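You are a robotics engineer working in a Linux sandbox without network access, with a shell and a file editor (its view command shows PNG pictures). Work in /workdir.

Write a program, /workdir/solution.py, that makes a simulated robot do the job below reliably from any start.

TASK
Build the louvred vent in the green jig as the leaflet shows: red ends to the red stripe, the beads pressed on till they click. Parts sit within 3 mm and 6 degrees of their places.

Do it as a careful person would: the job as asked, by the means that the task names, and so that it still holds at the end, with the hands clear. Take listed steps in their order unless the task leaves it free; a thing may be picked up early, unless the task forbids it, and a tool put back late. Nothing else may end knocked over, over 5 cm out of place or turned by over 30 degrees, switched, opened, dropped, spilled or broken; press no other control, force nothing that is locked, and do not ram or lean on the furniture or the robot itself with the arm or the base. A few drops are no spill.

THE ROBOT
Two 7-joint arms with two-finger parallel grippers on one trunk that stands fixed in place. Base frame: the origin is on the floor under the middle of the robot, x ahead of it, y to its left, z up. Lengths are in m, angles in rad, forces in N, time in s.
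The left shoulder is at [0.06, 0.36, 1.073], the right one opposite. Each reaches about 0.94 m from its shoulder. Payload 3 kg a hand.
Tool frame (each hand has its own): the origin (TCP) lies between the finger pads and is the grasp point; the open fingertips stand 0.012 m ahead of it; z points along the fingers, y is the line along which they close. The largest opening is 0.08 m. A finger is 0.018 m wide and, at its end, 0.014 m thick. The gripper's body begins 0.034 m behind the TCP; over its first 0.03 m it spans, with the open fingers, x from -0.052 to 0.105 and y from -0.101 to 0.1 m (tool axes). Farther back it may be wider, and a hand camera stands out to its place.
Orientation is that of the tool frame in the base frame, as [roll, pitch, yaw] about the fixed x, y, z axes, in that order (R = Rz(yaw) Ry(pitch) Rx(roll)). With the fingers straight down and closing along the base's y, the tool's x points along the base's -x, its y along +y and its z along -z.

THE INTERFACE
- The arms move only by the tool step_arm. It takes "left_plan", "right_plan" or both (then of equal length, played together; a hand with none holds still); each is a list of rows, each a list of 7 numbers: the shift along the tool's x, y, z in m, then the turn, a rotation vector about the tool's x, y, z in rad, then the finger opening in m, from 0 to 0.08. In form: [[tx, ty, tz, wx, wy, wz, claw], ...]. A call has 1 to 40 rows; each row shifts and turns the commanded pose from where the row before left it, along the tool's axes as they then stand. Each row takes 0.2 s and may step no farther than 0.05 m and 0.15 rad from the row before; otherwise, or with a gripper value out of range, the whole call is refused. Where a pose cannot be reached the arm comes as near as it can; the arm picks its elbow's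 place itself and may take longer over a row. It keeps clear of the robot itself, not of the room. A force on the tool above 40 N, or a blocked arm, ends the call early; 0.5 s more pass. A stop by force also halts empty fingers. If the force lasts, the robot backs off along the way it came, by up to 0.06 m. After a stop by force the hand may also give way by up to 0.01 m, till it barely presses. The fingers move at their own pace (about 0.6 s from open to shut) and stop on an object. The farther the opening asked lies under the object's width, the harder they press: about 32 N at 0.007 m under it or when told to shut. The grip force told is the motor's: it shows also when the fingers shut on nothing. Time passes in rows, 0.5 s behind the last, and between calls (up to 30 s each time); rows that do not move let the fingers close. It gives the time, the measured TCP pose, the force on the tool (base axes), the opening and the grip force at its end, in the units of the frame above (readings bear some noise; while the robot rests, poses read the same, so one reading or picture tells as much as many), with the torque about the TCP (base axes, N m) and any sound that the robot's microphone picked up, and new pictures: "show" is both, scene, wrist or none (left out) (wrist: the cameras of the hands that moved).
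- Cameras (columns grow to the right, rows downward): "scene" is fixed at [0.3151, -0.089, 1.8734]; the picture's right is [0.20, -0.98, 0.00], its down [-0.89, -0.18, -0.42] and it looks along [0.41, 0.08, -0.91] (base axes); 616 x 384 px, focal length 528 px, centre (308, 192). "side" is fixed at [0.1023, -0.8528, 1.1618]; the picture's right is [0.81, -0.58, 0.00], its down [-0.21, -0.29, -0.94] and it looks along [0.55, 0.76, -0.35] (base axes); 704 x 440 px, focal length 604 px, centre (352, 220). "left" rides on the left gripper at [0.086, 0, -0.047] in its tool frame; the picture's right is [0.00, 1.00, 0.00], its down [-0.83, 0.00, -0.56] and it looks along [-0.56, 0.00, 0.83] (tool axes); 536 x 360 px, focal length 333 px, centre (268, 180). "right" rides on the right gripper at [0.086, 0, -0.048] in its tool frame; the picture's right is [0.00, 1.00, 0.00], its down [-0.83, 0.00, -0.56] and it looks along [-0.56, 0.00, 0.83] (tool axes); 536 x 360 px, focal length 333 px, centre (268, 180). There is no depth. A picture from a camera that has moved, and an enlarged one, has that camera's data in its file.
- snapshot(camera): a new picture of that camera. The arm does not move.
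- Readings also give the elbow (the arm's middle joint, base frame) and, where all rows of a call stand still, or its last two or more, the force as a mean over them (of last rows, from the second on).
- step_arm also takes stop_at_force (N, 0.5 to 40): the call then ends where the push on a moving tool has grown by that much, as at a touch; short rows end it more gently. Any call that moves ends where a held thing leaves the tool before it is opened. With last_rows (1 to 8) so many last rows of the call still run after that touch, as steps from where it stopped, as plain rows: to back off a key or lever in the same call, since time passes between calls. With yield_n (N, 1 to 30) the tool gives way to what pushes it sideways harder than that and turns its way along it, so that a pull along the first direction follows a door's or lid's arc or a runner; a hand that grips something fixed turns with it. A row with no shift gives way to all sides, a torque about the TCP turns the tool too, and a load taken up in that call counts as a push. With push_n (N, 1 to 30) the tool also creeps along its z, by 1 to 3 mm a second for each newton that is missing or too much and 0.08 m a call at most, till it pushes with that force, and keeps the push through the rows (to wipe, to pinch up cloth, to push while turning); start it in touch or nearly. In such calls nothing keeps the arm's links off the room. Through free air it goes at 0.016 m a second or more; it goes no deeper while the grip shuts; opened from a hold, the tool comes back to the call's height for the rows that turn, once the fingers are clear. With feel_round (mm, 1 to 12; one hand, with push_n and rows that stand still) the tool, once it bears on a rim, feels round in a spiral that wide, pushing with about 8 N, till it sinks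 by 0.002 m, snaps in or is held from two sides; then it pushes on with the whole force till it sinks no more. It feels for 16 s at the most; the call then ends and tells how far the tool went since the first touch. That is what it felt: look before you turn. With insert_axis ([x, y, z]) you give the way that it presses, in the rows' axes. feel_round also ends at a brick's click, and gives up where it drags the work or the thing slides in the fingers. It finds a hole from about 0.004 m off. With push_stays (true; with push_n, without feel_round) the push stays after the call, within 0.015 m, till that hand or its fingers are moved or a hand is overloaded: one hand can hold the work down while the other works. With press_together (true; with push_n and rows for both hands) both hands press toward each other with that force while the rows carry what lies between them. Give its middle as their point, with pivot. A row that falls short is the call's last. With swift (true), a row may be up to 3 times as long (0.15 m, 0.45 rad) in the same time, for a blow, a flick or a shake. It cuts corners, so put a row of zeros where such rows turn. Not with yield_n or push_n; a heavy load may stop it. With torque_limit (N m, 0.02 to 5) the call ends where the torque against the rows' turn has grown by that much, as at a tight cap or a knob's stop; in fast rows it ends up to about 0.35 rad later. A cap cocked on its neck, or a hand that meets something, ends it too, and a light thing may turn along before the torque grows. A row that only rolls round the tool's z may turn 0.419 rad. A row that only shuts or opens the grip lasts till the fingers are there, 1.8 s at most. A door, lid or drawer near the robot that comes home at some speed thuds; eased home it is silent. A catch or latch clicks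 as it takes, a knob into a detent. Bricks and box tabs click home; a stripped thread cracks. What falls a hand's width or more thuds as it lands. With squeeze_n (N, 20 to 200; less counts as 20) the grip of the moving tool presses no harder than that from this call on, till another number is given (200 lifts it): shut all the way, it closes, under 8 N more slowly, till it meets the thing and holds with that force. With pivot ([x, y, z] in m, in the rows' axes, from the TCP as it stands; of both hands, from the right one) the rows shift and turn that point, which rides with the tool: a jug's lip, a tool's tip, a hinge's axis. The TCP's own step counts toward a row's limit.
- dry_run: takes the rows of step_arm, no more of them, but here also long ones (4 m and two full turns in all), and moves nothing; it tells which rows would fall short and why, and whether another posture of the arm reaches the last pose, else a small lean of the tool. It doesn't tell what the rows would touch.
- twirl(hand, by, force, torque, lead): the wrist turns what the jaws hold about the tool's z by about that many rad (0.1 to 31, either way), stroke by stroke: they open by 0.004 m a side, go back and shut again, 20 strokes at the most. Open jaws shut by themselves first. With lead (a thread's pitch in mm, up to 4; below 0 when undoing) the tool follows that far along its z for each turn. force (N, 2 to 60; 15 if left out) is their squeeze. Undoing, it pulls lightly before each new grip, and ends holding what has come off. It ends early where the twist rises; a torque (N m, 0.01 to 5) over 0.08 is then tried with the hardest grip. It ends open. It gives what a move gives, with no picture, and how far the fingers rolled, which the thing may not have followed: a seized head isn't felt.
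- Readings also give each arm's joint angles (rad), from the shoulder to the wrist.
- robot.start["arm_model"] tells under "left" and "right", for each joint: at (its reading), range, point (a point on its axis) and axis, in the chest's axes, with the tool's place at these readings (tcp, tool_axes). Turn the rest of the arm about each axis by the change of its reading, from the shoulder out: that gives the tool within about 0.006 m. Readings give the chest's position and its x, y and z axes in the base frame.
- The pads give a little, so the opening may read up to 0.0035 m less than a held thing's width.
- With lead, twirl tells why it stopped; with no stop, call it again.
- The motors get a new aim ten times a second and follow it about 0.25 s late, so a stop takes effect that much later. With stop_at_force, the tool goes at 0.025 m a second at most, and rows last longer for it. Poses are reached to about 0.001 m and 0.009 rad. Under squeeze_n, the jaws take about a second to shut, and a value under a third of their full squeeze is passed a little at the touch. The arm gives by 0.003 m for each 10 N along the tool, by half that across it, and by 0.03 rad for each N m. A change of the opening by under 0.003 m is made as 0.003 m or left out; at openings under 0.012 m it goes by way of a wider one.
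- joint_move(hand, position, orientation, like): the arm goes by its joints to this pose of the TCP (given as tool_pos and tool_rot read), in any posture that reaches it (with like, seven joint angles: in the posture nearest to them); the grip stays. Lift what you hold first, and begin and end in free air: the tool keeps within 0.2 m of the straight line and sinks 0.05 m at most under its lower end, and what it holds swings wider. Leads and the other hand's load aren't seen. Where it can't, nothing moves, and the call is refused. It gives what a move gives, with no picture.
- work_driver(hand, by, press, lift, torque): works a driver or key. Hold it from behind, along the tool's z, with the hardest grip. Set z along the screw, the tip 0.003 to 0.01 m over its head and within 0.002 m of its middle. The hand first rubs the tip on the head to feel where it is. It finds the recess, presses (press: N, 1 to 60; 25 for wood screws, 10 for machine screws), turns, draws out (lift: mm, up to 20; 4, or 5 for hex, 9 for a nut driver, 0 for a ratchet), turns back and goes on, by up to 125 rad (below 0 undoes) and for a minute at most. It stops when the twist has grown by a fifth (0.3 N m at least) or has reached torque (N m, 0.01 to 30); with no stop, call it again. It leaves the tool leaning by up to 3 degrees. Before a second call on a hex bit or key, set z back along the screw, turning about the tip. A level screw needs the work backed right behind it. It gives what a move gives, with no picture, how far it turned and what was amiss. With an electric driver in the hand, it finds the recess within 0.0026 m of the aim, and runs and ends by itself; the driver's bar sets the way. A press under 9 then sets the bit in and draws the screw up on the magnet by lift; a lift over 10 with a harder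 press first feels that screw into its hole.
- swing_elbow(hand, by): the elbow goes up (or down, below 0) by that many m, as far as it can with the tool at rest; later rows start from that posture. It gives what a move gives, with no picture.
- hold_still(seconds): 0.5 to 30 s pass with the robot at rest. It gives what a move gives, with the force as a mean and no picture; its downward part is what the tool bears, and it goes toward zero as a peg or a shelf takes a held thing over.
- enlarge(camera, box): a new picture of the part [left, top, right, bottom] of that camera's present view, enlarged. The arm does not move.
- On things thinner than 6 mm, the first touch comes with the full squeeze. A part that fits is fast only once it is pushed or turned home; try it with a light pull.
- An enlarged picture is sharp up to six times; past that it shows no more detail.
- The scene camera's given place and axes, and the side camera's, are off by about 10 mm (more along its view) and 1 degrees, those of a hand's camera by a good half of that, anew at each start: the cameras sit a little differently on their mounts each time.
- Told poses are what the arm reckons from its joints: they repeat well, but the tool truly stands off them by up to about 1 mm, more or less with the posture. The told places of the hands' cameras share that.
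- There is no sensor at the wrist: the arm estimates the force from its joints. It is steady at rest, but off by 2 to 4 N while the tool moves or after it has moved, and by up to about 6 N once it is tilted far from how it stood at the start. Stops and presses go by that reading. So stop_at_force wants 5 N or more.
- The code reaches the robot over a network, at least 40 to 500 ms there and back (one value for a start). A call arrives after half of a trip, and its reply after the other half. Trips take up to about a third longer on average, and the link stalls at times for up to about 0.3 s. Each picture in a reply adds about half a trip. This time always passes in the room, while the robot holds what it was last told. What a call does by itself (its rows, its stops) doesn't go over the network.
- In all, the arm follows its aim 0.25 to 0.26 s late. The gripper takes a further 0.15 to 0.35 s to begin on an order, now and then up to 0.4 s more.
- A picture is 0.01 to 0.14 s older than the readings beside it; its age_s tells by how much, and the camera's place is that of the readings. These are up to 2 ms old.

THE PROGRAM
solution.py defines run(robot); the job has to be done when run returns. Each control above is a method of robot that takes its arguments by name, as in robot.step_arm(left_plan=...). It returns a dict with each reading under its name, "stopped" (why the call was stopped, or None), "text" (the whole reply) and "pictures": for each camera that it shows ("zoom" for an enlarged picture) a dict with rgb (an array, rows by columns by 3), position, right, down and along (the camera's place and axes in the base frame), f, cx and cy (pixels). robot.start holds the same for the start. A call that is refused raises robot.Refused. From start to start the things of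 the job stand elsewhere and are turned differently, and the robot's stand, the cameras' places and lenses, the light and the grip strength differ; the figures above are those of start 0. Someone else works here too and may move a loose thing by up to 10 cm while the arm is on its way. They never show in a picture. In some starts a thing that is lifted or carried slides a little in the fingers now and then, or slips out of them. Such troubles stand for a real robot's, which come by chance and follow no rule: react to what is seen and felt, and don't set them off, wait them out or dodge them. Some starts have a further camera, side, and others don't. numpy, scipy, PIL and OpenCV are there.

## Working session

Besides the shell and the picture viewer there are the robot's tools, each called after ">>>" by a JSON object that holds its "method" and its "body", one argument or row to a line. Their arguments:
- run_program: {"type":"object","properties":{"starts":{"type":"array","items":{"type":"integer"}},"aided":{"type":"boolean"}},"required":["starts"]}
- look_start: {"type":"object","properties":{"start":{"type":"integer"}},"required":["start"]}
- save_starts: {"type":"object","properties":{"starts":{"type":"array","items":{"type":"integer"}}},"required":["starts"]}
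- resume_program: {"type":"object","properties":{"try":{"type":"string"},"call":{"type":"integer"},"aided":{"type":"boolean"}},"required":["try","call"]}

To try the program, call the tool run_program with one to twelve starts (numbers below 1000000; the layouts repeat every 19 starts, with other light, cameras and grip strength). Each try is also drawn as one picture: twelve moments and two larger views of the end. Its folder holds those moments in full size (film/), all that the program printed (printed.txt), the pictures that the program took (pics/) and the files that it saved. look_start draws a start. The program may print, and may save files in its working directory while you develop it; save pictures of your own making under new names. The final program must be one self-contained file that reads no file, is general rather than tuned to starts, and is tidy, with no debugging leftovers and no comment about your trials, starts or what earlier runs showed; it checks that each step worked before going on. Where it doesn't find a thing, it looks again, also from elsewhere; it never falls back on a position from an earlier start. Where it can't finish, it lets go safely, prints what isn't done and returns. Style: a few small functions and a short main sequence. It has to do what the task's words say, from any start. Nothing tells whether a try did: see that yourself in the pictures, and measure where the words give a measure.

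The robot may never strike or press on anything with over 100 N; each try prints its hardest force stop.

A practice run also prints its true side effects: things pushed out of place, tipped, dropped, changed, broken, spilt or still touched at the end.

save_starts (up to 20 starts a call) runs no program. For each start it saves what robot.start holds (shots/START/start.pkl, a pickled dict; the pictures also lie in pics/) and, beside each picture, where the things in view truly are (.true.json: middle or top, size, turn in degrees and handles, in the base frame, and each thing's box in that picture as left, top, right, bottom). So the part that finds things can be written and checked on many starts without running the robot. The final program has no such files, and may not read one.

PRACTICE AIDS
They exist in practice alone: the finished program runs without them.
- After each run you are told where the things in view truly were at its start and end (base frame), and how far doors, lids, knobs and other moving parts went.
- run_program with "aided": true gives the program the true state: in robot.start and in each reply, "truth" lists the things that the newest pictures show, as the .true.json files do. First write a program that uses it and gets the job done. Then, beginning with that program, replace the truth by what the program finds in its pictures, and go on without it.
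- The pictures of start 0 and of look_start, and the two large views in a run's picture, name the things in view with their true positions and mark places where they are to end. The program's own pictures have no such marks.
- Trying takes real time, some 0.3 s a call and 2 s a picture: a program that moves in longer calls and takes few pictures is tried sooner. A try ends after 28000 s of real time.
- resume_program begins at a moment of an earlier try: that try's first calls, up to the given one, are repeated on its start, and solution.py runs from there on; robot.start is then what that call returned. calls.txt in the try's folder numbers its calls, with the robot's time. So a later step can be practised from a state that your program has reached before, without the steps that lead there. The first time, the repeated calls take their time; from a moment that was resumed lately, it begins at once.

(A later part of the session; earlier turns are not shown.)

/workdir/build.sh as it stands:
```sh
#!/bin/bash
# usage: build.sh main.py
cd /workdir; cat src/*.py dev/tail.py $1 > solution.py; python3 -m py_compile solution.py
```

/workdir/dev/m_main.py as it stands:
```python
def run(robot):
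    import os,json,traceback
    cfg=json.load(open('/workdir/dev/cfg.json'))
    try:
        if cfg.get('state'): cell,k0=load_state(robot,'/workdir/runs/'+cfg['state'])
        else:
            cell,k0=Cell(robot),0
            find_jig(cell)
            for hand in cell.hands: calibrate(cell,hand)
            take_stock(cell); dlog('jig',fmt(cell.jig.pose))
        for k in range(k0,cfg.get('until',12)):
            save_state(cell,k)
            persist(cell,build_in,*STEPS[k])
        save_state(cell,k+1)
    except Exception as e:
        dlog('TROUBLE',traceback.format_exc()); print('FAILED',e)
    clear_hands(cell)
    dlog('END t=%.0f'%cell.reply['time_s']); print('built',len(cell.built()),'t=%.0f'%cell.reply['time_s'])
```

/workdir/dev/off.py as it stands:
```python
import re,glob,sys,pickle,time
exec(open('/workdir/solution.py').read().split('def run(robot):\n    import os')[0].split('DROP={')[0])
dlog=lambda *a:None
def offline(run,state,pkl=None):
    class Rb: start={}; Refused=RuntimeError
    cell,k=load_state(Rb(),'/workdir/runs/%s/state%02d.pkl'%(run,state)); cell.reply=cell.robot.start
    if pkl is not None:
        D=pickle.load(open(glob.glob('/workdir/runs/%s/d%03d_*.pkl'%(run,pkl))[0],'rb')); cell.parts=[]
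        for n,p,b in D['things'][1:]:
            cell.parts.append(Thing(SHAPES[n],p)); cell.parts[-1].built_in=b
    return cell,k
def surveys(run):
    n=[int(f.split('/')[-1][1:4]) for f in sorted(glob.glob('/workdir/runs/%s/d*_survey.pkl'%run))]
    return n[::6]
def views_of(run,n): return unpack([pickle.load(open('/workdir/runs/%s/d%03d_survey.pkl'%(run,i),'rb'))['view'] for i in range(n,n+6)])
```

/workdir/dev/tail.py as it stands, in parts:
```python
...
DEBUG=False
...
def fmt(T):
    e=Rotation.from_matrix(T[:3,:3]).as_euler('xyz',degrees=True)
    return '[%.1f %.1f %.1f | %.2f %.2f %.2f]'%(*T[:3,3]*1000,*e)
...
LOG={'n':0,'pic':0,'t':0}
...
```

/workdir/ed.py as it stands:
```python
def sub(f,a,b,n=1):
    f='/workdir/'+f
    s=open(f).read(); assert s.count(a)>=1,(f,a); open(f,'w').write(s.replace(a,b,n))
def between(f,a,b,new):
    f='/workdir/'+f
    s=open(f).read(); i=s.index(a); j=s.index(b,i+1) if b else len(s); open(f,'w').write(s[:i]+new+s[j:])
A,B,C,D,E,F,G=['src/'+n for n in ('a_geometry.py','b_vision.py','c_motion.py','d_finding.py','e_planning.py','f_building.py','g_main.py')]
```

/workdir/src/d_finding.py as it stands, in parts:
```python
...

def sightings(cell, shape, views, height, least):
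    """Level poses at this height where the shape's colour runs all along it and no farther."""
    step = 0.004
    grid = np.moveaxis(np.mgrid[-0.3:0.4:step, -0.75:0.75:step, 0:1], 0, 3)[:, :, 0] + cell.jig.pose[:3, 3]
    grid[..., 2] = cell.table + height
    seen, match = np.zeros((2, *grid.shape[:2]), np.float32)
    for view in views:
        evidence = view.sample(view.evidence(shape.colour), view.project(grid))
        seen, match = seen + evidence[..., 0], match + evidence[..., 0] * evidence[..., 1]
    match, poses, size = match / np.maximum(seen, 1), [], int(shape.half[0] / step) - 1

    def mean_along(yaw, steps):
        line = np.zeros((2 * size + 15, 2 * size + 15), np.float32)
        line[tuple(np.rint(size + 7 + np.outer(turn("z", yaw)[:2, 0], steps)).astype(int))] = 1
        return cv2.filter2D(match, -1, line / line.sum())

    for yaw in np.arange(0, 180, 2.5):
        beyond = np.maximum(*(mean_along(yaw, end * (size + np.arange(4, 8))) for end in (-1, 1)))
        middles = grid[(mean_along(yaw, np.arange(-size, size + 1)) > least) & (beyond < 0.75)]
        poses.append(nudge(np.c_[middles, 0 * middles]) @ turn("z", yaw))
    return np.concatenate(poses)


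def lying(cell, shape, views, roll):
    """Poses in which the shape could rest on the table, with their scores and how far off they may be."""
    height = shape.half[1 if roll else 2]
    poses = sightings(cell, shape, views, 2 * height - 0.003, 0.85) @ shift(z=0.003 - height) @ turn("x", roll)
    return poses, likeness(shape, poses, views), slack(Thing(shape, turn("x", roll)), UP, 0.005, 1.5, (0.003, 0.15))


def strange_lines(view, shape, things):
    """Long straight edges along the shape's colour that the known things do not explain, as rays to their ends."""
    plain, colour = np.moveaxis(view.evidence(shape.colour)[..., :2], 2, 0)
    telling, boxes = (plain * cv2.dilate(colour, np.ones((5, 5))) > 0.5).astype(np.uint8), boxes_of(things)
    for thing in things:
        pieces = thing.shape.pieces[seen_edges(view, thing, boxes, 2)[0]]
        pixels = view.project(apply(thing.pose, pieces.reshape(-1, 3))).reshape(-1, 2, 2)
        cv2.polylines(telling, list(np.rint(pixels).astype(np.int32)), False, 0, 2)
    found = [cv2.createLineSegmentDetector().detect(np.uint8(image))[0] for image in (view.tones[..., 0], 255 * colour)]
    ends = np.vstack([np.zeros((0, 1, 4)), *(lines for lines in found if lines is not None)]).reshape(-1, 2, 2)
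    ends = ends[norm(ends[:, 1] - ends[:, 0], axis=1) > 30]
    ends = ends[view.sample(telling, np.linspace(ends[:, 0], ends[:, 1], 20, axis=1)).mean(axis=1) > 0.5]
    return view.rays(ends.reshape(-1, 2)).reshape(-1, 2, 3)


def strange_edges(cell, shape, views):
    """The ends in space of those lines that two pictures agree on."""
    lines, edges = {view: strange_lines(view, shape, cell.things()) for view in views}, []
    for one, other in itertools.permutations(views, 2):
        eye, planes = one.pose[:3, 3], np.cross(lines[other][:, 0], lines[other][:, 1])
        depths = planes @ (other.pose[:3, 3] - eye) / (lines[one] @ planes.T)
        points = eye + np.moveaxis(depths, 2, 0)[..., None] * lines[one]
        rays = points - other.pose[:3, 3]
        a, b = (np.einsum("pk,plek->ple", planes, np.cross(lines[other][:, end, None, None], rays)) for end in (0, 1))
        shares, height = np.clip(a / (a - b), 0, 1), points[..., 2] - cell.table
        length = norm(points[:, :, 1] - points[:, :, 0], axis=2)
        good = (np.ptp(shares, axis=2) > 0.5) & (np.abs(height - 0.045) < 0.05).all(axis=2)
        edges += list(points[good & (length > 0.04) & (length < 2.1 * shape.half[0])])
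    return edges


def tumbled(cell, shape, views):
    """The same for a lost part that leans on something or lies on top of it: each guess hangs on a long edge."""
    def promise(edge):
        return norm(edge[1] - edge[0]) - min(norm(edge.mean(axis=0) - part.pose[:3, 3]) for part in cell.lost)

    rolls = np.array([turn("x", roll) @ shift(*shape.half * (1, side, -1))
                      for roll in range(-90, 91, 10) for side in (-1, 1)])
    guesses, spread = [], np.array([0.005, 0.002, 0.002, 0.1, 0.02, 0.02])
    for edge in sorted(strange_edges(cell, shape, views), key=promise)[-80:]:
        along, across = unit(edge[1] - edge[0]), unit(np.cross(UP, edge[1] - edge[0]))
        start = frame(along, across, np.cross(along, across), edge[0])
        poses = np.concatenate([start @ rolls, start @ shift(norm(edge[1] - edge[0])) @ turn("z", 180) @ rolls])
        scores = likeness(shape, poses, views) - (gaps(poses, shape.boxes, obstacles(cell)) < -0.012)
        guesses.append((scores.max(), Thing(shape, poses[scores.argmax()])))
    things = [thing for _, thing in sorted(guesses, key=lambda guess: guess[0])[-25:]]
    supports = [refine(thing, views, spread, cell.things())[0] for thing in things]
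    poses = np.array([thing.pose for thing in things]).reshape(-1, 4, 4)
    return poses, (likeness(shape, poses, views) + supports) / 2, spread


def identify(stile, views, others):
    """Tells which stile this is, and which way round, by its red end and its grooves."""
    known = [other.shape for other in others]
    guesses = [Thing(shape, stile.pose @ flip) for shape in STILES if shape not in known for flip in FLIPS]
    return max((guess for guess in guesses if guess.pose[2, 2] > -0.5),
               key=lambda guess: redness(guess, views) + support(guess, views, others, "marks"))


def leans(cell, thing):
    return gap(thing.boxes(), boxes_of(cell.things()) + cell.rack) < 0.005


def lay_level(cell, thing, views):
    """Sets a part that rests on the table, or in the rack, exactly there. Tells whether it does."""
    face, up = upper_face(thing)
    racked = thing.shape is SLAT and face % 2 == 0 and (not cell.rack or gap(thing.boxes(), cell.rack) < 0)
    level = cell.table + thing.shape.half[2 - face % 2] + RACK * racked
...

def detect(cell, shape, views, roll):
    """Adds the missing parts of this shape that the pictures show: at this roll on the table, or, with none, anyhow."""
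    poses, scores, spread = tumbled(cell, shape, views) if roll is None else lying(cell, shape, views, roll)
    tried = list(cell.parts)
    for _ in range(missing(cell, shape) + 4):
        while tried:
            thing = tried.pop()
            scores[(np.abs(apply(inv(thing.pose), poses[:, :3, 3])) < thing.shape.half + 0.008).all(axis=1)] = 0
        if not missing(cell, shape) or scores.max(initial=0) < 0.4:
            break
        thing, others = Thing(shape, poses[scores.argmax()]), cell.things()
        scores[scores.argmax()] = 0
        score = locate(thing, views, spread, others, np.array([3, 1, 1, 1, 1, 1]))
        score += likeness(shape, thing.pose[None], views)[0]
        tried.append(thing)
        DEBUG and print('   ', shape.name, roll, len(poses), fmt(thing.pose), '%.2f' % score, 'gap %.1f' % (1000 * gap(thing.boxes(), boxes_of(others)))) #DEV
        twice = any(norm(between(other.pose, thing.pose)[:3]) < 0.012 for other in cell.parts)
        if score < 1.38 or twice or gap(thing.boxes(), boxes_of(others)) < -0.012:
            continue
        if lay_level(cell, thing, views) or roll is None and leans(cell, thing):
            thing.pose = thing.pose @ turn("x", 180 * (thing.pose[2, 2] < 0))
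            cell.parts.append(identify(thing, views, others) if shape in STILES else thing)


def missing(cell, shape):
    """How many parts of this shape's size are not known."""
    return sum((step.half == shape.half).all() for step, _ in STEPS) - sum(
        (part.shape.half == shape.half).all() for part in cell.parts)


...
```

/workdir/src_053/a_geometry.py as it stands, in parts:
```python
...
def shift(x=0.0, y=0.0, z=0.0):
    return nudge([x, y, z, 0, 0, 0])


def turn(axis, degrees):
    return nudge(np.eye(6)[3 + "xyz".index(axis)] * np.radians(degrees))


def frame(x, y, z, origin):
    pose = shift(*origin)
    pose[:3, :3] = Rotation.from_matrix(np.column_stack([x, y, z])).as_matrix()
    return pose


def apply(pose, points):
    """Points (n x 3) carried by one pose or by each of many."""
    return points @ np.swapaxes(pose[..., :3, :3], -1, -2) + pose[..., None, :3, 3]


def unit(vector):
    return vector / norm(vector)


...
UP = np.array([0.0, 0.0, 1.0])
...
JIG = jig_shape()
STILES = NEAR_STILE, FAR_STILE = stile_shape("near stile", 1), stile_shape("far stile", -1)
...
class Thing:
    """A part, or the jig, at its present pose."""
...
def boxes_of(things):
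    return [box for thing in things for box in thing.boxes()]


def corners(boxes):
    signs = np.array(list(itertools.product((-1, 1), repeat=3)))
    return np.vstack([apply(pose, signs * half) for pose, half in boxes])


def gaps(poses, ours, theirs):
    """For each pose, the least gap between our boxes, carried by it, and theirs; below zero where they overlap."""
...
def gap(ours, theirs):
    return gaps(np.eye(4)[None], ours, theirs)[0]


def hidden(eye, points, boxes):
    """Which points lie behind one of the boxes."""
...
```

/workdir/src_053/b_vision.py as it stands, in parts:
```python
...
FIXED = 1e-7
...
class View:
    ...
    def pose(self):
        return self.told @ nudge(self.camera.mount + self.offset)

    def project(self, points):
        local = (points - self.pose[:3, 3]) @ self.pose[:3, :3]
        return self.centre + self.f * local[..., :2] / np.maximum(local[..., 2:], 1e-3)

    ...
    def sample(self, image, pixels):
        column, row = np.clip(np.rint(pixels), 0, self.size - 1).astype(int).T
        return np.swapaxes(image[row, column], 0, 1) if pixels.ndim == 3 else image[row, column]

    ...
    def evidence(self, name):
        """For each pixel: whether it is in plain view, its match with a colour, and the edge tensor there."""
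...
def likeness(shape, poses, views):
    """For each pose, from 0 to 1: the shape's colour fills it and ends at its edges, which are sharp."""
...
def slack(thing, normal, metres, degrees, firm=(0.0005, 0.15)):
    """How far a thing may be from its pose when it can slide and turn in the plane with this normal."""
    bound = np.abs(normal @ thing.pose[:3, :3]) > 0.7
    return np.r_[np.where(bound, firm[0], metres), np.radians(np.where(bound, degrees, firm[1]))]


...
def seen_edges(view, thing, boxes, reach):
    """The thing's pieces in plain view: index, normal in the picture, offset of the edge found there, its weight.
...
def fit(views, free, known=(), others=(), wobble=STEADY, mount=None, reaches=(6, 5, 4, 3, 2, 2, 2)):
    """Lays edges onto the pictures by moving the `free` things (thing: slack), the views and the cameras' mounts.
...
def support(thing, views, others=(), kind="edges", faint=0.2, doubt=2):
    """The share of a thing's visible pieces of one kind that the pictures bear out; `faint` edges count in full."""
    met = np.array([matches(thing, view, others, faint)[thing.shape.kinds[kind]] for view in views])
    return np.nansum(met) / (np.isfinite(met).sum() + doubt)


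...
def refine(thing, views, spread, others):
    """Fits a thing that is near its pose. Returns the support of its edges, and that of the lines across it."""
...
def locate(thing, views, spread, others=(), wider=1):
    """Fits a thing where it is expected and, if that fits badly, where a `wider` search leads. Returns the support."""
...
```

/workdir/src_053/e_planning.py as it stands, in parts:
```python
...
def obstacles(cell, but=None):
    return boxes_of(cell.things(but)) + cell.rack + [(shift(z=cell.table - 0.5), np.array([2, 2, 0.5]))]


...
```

View /workdir/t_a.png

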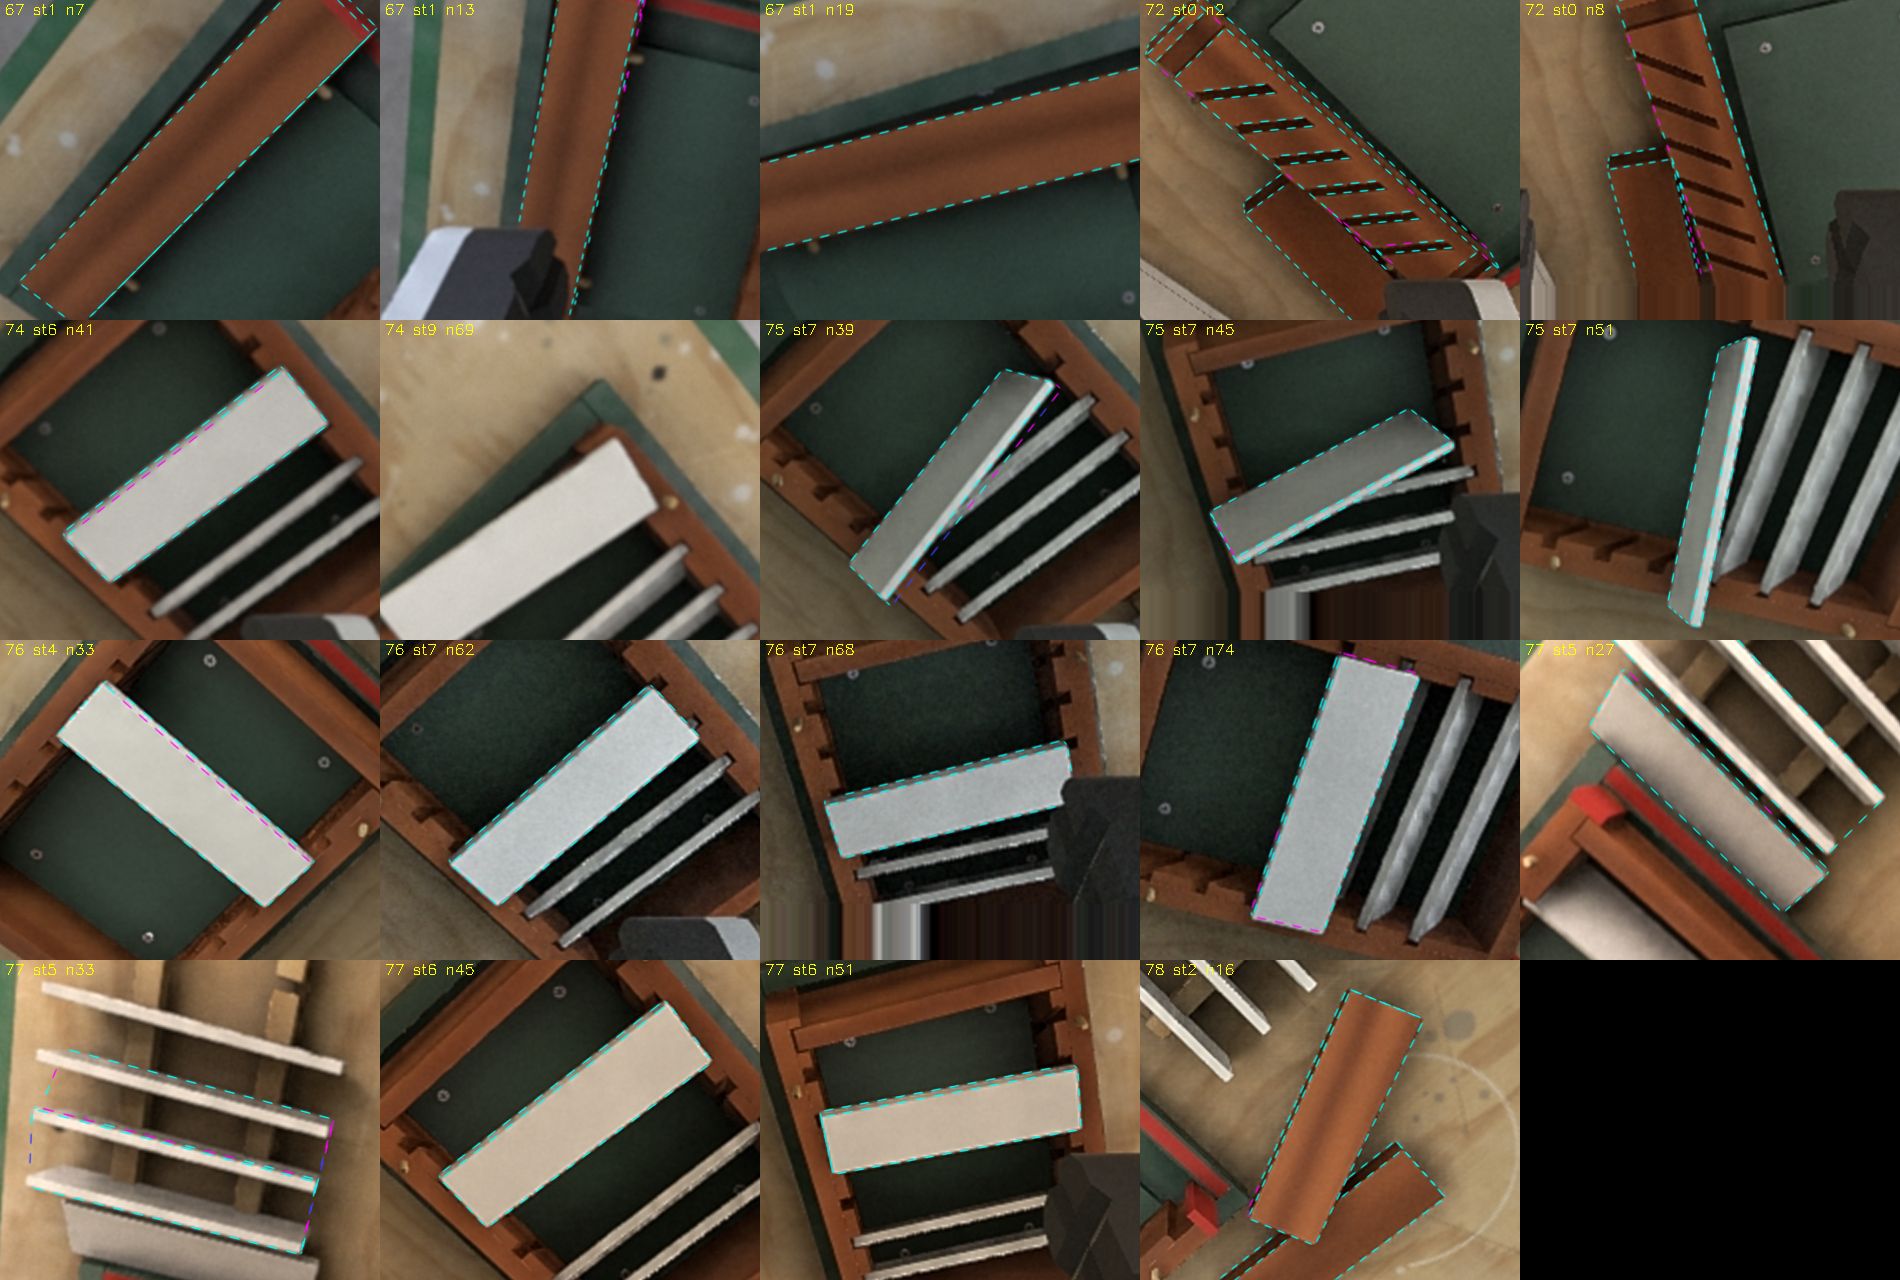

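```bash
cd /workdir; python3 - <<'E'
exec(open('ed.py').read())
between(D,'def tumbled(','def identify(','''def tumbled(cell, shape, views):
    """The same for a lost part that leans on something or lies on top of it: each guess hangs on a long edge."""
    rolls = np.array([turn("x", roll) @ shift(*shape.half * (1, side, -1))
                      for roll in range(-90, 91, 10) for side in (-1, 1)])
    poses, places = [], np.array([part.pose[:3, 3] for part in cell.lost])
    for a, b in sorted(strange_edges(cell, shape, views), key=lambda edge: norm(places - edge[0], axis=1).min())[:300]:
        along, across = unit(b - a), unit(np.cross(UP, b - a))
        poses += [frame(along, across, np.cross(along, across), a) @ rolls]
    poses, things = np.array(poses).reshape(-1, 4, 4), []
    scores = likeness(shape, poses, views) - (gaps(poses, shape.boxes, obstacles(cell)) < -0.012)
    spread = np.array([0.005, 0.002, 0.002, 0.1, 0.02, 0.02])
    while len(things) < 30 and scores.max(initial=0) > 0.4:
        things.append(Thing(shape, poses[scores.argmax()]))
        relative = inv(things[-1].pose) @ poses
        scores[(norm(relative[:, :3, 3], axis=1) < 0.008) & (np.abs(relative[:, 2, 2]) > 0.97)] = 0
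        refine(things[-1], views, spread, cell.things())
    DEBUG and [print('      ', fmt(t.pose), '%.2f %.2f %.2f %.2f' % (likeness(shape, t.pose[None], views)[0], support(t, views, cell.things()), support(t, views, cell.things(), 'across'), filled(t, views, cell.things()))) for t in sorted(things, key=lambda t: -merit(t, views, cell.things()))[:6]] #DEV
    return np.array([thing.pose for thing in things]), np.array([merit(thing, views, cell.things()) for thing in things]), spread


def filled(thing, views, others):
    """How much of a thing's body shows its colour, in the picture where the least does."""
    points = apply(thing.pose, np.array(list(itertools.product(np.linspace(-0.9, 0.9, 12), [0], (-0.5, 0, 0.5)))) * thing.shape.half)
    shares = []
    for view in views:
        plain, colour = view.sample(view.evidence(thing.shape.colour)[..., :2], view.project(points)).T
        plain = plain * ~hidden(view.pose[:3, 3], points, boxes_of(other for other in others if other is not thing))
        shares.append((plain @ (colour > 0.3) + 6) / (plain.sum() + 6))
    return min(shares)


def merit(thing, views, others):
    return (likeness(thing.shape, thing.pose[None], views)[0] + support(thing, views, others)) / 2 * filled(thing, views, others) ** 0.5


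''')
sub(D,'''        edges += list(points[good & (length > 0.04) & (length < 2.1 * shape.half[0])])
''','''        edges += list(points[good & (length > 0.04) & (length < 2.1 * shape.half[0])])
    edges += [edge[::-1] for edge in edges]
''')
E
./build.sh dev/m_main.py; python3 t16.py 052 74:69,77:27,77:33,72:8,75:39,67:13 d 2>&1 | cut -c1-200
```

```text
       [640.5 -26.8 748.3 | 91.35 -1.40 87.70] 0.77 0.89 0.39 1.00
       [640.4 -16.4 747.2 | 92.33 -2.16 87.41] 0.73 0.83 0.30 1.00
       [641.7 -25.2 760.2 | 100.37 2.50 88.49] 0.78 0.67 0.32 0.97
       [641.1 -41.5 755.2 | 95.32 -1.66 87.82] 0.70 0.63 0.26 1.00
       [645.1 -32.3 765.1 | 88.37 -4.35 87.13] 0.67 0.65 0.30 1.00
       [640.1 -27.4 757.3 | 55.89 -1.13 87.69] 0.70 0.62 0.17 1.00
    near stile None 30 [640.5 -26.7 748.3 | 91.40 -1.40 87.70] 1.66 gap -5.4
052_start67 1 13 gone 1 [('near stile', '[640.5 -26.7 748.3 | -91.40 1.40 -92.30]', '0.90')] 7s
       [815.7 -165.4 767.2 | 92.30 -1.94 -87.83] 0.77 0.78 0.54 1.00
       [817.1 -188.4 761.8 | 91.21 -0.90 -87.85] 0.69 0.72 0.47 1.00
       [817.7 -164.7 747.3 | 93.20 -1.06 -87.60] 0.73 0.63 0.48 1.00
       [817.1 -164.9 761.1 | 63.18 -1.53 -88.12] 0.68 0.63 0.36 1.00
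       [815.1 -190.3 783.4 | 93.83 -1.67 -87.45] 0.65 0.63 0.52 1.00
       [818.6 -190.2 764.8 | 52.44 -0.50 -87.79] 0.62 0.62 0.36 1.00
    near stile None 30 [815.7 -166.0 767.2 | 92.14 -2.41 -87.89] 1.55 gap 10.0
    near stile None 30 [817.9 -173.2 750.1 | 91.53 -0.33 -87.57] 1.61 gap -1.4
       [879.8 -94.0 723.9 | 91.64 0.76 -93.35] 0.74 0.79 0.57 1.00
       [879.2 -101.3 724.2 | 90.98 -3.12 -94.68] 0.70 0.75 0.53 0.97
       [877.5 -98.2 730.5 | 89.50 5.63 84.79] 0.72 0.74 0.61 0.93
       [825.0 -123.8 736.7 | -99.96 -0.70 -92.78] 0.65 0.63 0.11 1.00
       [876.0 -94.0 737.4 | 91.73 1.33 -93.11] 0.69 0.52 0.50 1.00
       [879.7 -92.7 731.9 | 67.46 -0.67 -94.01] 0.64 0.57 0.32 1.00
    end rail None 28 [880.0 -94.7 723.2 | 91.81 0.92 -93.33] 1.54 gap 11.9
    end rail None 28 [827.6 -138.6 722.3 | -78.57 1.51 -93.23] 1.42 gap -8.4
052_start72 0 8 gone 2 [('far stile', '[817.9 -173.2 750.1 | 91.53 -0.33 -87.57]', '0.79'), ('end rail', '[827.6 -138.6 722.3 | -78.57 1.51 -93.23]', '0.73')] 11s
       [703.3 -88.7 783.7 | -90.58 -0.27 171.53] 0.86 0.88 0.94 1.00
       [702.9 -90.3 786.8 | -85.83 0.38 -8.42] 0.87 0.72 0.93 1.00
       [703.4 -89.6 785.3 | -86.24 1.68 -7.82] 0.86 0.69 0.94 1.00
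       [704.0 -88.1 780.3 | -80.39 0.43 -8.35] 0.77 0.75 0.67 1.00
       [709.1 10.0 744.9 | 39.88 0.38 -0.36] 0.61 0.81 0.00 1.00
       [717.5 38.8 735.3 | 82.87 0.25 0.11] 0.58 0.81 0.00 1.00
    slat None 30 [709.1 18.8 754.3 | 70.56 0.23 -0.07] 1.35 gap -6.7
    slat 0 23203 [709.7 63.3 745.1 | 0.00 -0.02 152.00] 1.05 gap -29.9
    slat 0 23203 [1043.8 -31.7 741.4 | 0.04 -0.02 95.54] 1.01 gap 205.8
    slat 0 23203 [711.3 37.7 735.8 | -0.30 -0.02 0.08] 1.51 gap -25.6
    slat 0 23203 [712.5 101.9 738.1 | 0.06 0.08 4.25] 1.28 gap -23.4
    slat 0 23203 [1096.6 240.1 747.3 | 0.02 -0.03 155.67] 0.90 gap 192.5
    slat 90 14029 [1104.8 256.5 723.4 | 90.00 -0.02 6.00] 1.24 gap 192.6
    slat 90 14029 [1041.3 190.1 724.4 | 89.99 -0.03 97.32] 1.24 gap 180.7
    slat 90 14029 [713.8 22.7 724.0 | 90.00 0.00 0.00] 0.63 gap -5.4
    slat 90 14029 [713.8 62.7 724.0 | 90.00 0.00 0.00] 0.61 gap -5.4
    slat 90 14029 [1052.7 10.9 724.3 | 90.00 -0.03 94.22] 0.86 gap 196.4
052_start74 9 69 gone 1 [] 18s
       [725.1 28.0 787.4 | -0.43 -17.32 2.77] 0.80 0.98 0.93 1.00
       [1008.4 38.4 730.5 | 37.53 0.50 -89.93] 0.76 0.90 0.79 1.00
       [993.1 55.7 752.1 | 35.75 3.54 -87.87] 0.74 0.86 0.66 1.00
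       [971.7 59.5 780.6 | 35.86 0.70 -91.02] 0.70 0.86 0.86 1.00
       [724.3 28.2 790.7 | -8.15 -17.30 2.75] 0.78 0.76 0.80 1.00
       [991.8 -63.1 757.5 | -27.76 -1.02 90.24] 0.72 0.77 0.58 1.00
    slat None 30 [725.2 28.1 787.0 | -0.89 -17.31 2.74] 1.76 gap -1.1
052_start75 7 39 gone 1 [('slat', '[725.2 28.1 787.0 | -0.89 -17.31 2.74]', '0.96')] 5s
       [665.1 191.3 735.9 | 61.08 0.28 -179.86] 0.71 0.96 0.92 1.00
       [665.1 191.2 735.5 | -61.48 -0.57 0.24] 0.70 0.96 0.92 1.00
       [664.0 199.0 728.2 | -53.66 -0.06 -179.82] 0.70 0.69 0.29 1.00
       [665.1 201.5 739.5 | -97.66 0.35 -179.52] 0.62 0.84 0.56 0.86
       [654.7 268.6 761.8 | 6.95 0.44 -179.69] 0.71 0.67 0.35 0.91
       [665.2 194.6 725.6 | -84.77 0.25 -179.81] 0.67 0.62 0.53 1.00
    slat None 30 [665.1 191.2 735.6 | 61.36 0.22 -179.87] 1.67 gap 0.2
    slat None 30 [654.1 265.1 752.7 | 1.89 0.13 179.99] 1.49 gap 25.4
052_start77 5 27 gone 2 [('slat', '[665.1 191.2 735.6 | 61.36 0.22 -179.87]', '0.96'), ('slat', '[654.1 265.2 751.2 | -0.01 0.01 -179.92]', '0.83')] 6s
       [654.0 264.2 758.6 | 17.63 -0.61 179.99] 0.77 0.71 0.68 1.00
       [654.1 262.9 760.5 | 10.58 0.09 179.97] 0.75 0.70 0.71 1.00
       [663.9 216.4 752.3 | 21.85 -0.04 179.59] 0.60 0.89 0.59 0.96
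       [654.0 265.5 760.5 | 19.15 -0.20 -179.87] 0.76 0.67 0.54 1.00
       [666.0 204.0 751.9 | 42.69 0.13 179.89] 0.69 0.71 0.65 1.00
       [656.0 233.9 768.9 | 9.32 0.06 179.84] 0.66 0.62 0.34 0.98
    slat None 30 [654.2 261.2 751.3 | 10.39 -0.02 179.94] 1.71 gap 24.6
    slat None 30 [666.3 203.3 751.1 | 53.69 0.50 -179.84] 1.46 gap -1.6
052_start77 5 33 gone 2 [('slat', '[654.2 261.2 751.3 | 10.39 -0.02 179.94]', '0.92'), ('slat', '[666.3 203.3 751.1 | 53.69 0.50 -179.84]', '0.78')] 5s
```

```bash
cd /workdir; python3 - <<'E'
exec(open('ed.py').read())
between(D,'def lying(','def identify(','''def lying(cell, shape, views, roll):
    """The likeliest things of this shape that rest on the table at this roll, one after the other."""
    height = shape.half[1 if roll else 2]
    poses = sightings(cell, shape, views, 2 * height - 0.003) @ shift(z=0.003 - height) @ turn("x", roll)
    scores, tried = likeness(shape, poses, views), list(cell.parts)
    for _ in range(missing(cell, shape) + 4):
        while tried:
            thing = tried.pop()
            scores[(np.abs(apply(inv(thing.pose), poses[:, :3, 3])) < thing.shape.half + 0.008).all(axis=1)] = 0
        if scores.max(initial=0) < 0.4:
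            return
        thing = Thing(shape, poses[scores.argmax()])
        scores[scores.argmax()] = 0
        locate(thing, views, slack(thing, UP, 0.005, 1.5, (0.003, 0.15)), cell.things(), np.array([3, 1, 1, 1, 1, 1]))
        tried.append(thing)
        yield thing


def strange_lines(view, shape, things):
    """Long straight edges along the shape's colour that the known things do not explain, as rays to their ends."""
    plain, colour = np.moveaxis(view.evidence(shape.colour)[..., :2], 2, 0)
    telling, boxes = (plain * cv2.dilate(colour, np.ones((5, 5))) > 0.5).astype(np.uint8), boxes_of(things)
    for thing in things:
        pieces = thing.shape.pieces[seen_edges(view, thing, boxes, 2)[0]]
        pixels = view.project(apply(thing.pose, pieces.reshape(-1, 3))).reshape(-1, 2, 2)
        cv2.polylines(telling, list(np.rint(pixels).astype(np.int32)), False, 0, 2)
    found = [cv2.createLineSegmentDetector().detect(np.uint8(image))[0] for image in (view.tones[..., 0], 255 * colour)]
    ends = np.vstack([np.zeros((0, 1, 4)), *(lines for lines in found if lines is not None)]).reshape(-1, 2, 2)
    ends = ends[norm(ends[:, 1] - ends[:, 0], axis=1) > 30]
    ends = ends[view.sample(telling, np.linspace(ends[:, 0], ends[:, 1], 20, axis=1)).mean(axis=1) > 0.5]
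    return view.rays(ends.reshape(-1, 2)).reshape(-1, 2, 3)


def strange_edges(cell, shape, views):
    """The ends in space of those lines that two pictures agree on, in both orders."""
    lines, edges = {view: strange_lines(view, shape, cell.things()) for view in views}, []
    for one, other in itertools.permutations(views, 2):
        eye, planes = one.pose[:3, 3], np.cross(lines[other][:, 0], lines[other][:, 1])
        slants = np.moveaxis(lines[one] @ (planes / norm(planes, axis=1, keepdims=True)).T, 2, 0)
        points = eye + (planes @ (other.pose[:3, 3] - eye) / np.moveaxis(lines[one] @ planes.T, 2, 0).T).T[..., None] * lines[one]
        rays = points - other.pose[:3, 3]
        a, b = (np.einsum("pk,plek->ple", planes, np.cross(lines[other][:, end, None, None], rays)) for end in (0, 1))
        overlap, length = np.ptp(np.clip(a / (a - b), 0, 1), axis=2), norm(points[:, :, 1] - points[:, :, 0], axis=2)
        low = (np.abs(points[..., 2] - cell.table - 0.045) < 0.05) & (np.abs(slants) > 0.2)
        edges += list(points[low.all(axis=2) & (overlap > 0.5) & (length > 0.04) & (length < 2.1 * shape.half[0])])
    return edges + [edge[::-1] for edge in edges]


def tumbled(cell, shape, views):
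    """The likeliest things of this shape at any slant, about where parts were lost. Each hangs on a long edge."""
    rolls = np.array([turn("x", roll) @ shift(*shape.half * (1, side, -1))
                      for roll in range(-90, 91, 10) for side in (-1, 1)])
    poses, places, things = [], np.array([part.pose[:3, 3] for part in cell.lost]), []
    for a, b in sorted(strange_edges(cell, shape, views), key=lambda edge: norm(places - edge[0], axis=1).min())[:300]:
        along, across = unit(b - a), unit(np.cross(UP, b - a))
        poses.append(frame(along, across, np.cross(along, across), a) @ rolls)
    poses = np.reshape(poses, (-1, 4, 4))
    scores = likeness(shape, poses, views) - (gaps(poses, shape.boxes, obstacles(cell)) < -0.012)
    while len(things) < 30 and scores.max(initial=0) > 0.4:
        things.append(Thing(shape, poses[scores.argmax()]))
        relative = inv(things[-1].pose) @ poses
        scores[(norm(relative[:, :3, 3], axis=1) < 0.008) & (np.abs(relative[:, 2, 2]) > 0.97)] = 0
        for reaches in ((6, 5, 4, 3), (4, 3, 2, 2)):
            fit(views, {things[-1]: [0.005] * 3 + [0.1] * 3}, others=cell.things(), wobble=FIXED, reaches=reaches)
    return sorted(things, key=lambda thing: -merit(thing, views, cell.things()))


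def merit(thing, views, others):
    """From 0 to 1: the pictures show the thing's edges, its ends among them, and none of them sees through it."""
    body = np.array(list(itertools.product(np.linspace(-0.9, 0.9, 12), [0], (-0.5, 0, 0.5)))) * thing.shape.half
    points, filled = apply(thing.pose, body), 1
    for view in views:
        plain, colour = view.sample(view.evidence(thing.shape.colour)[..., :2], view.project(points)).T
        plain = plain * ~hidden(view.pose[:3, 3], points, boxes_of(others))
        filled = min(filled, (plain @ (colour > 0.3) + 6) / (plain.sum() + 6))
    LOG['merit'] = likeness(thing.shape, thing.pose[None], views)[0], support(thing, views, others), support(thing, views, others, "across"), filled #DEV
    return (likeness(thing.shape, thing.pose[None], views)[0] + support(thing, views, others)) / 2 * np.sqrt(filled)


''')
between(D,'def detect(','def missing(','''def detect(cell, shape, views, roll):
    """Adds the missing parts of this shape that the pictures show: at this roll on the table, or, with none, anyhow."""
    for thing in tumbled(cell, shape, views) if roll is None else lying(cell, shape, views, roll):
        others = cell.things()
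        DEBUG and merit(thing, views, others) > 0.6 and print('   ', shape.name, roll, fmt(thing.pose), '%.2f' % merit(thing, views, others), np.round(LOG['merit'], 2), 'gap %.1f' % (1000 * gap(thing.boxes(), boxes_of(others)))) #DEV
        if merit(thing, views, others) < 0.69 or not has_room(cell, thing):
            continue
        if lay_level(cell, thing, views) or roll is None and leans(cell, thing):
            thing.pose = thing.pose @ turn("x", 180 * (thing.pose[2, 2] < 0))
            cell.parts.append(identify(thing, views, others) if shape in STILES else thing)
        if not missing(cell, shape):
            return


''')
sub(D,'def leans(','''def has_room(cell, thing):
    """Whether a thing could be there. It may reach into the jig's pocket or a stile's grooves."""
    hollow = [other for other in cell.things() if other.shape in (JIG, *STILES)]
    solid = [other for other in cell.things() if other not in hollow]
    return (gap(thing.boxes(), boxes_of(hollow)) > -0.012 and corners(thing.boxes())[:, 2].min() > cell.table - 0.006
            and all(gap(thing.boxes(), other.boxes()) > -0.004 for other in solid))


def leans(''')
sub(D,'def sightings(cell, shape, views, height, least):','def sightings(cell, shape, views, height):')
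sub(D,'> least)','> 0.85)')
E
./build.sh dev/m_main.py; python3 t16.py 052 74:69,77:27,77:33,72:8,75:39,67:13 d 2>&1 | cut -c1-200
```

```text
    near stile 90 [638.5 -31.7 741.7 | 90.09 -0.03 88.04] 0.70 [0.69 0.71 0.31 1.  ] gap -7.8
052_start67 1 13 gone 1 [] 6s
    end rail 0 [816.0 -151.2 752.0 | 0.04 -0.04 104.42] 0.61 [0.66 0.56 0.57 1.  ] gap -12.0
    near stile 90 [818.7 -172.4 750.1 | 89.83 -0.02 92.23] 0.81 [0.84 0.78 0.65 1.  ] gap 0.0
    end rail 90 [878.1 -89.6 729.3 | 90.01 -0.08 86.88] 0.78 [0.74 0.81 0.86 1.  ] gap 22.0
052_start72 0 8 gone 2 [('end rail', '[877.9 -89.6 730.0 | -89.99 -0.04 86.93]', '0.81')] 19s
    slat None [703.3 -88.7 783.7 | -90.59 -0.26 171.53] 0.87 [0.86 0.88 0.94 1.  ] gap -2.0
052_start74 9 69 gone 1 [('slat', '[703.3 -88.7 783.7 | 89.41 -0.26 171.53]', '0.88')] 4s
    slat None [725.2 28.1 787.1 | -0.84 -17.30 2.75] 0.88 [0.8  0.96 0.93 1.  ] gap -1.0
052_start75 7 39 gone 1 [('slat', '[725.2 28.1 787.1 | -0.84 -17.30 2.75]', '0.96')] 4s
    slat None [665.1 191.2 735.6 | -61.35 -0.21 0.12] 0.83 [0.7  0.96 0.92 1.  ] gap 0.2
    slat None [665.1 191.2 735.6 | 61.35 0.21 -179.88] 0.83 [0.7  0.96 0.92 1.  ] gap -6.4
    slat None [654.6 268.4 761.3 | 6.74 0.76 -179.49] 0.67 [0.72 0.67 0.37 0.94] gap 20.7
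    slat None [665.1 193.4 722.1 | -76.37 0.02 -179.98] 0.67 [0.63 0.71 0.   1.  ] gap -8.7
    slat None [664.8 195.8 724.1 | -52.49 -0.11 179.95] 0.65 [0.61 0.68 0.5  1.  ] gap -13.9
    slat None [1049.8 259.6 797.6 | -87.58 -52.49 7.49] 0.61 [0.67 0.6  0.6  0.93] gap 167.7
    slat 0 [654.2 265.6 752.0 | 0.02 -0.01 0.06] 0.77 [0.73 0.81 0.67 1.  ] gap 25.7
052_start77 5 27 gone 2 [('slat', '[665.1 191.2 735.6 | -61.35 -0.21 0.12]', '0.96'), ('slat', '[654.1 265.3 751.2 | 0.02 -0.01 0.10]', '0.82')] 10s
    slat None [654.0 265.0 759.7 | 18.54 -0.31 179.95] 0.76 [0.77 0.76 0.64 1.  ] gap 20.5
    slat None [654.0 264.3 758.5 | 17.48 -0.58 -180.00] 0.72 [0.77 0.67 0.71 1.  ] gap -6.7
    slat None [654.2 262.9 760.3 | 10.58 -0.04 179.93] 0.70 [0.75 0.64 0.64 1.  ] gap -7.5
    slat None [666.1 203.6 751.6 | 43.09 0.30 179.95] 0.72 [0.7  0.73 0.65 1.  ] gap 0.6
052_start77 5 33 gone 2 [('slat', '[654.0 265.0 759.7 | 18.54 -0.31 179.95]', '0.76'), ('slat', '[666.1 203.6 751.6 | 43.09 0.30 179.95]', '0.73')] 4s
```

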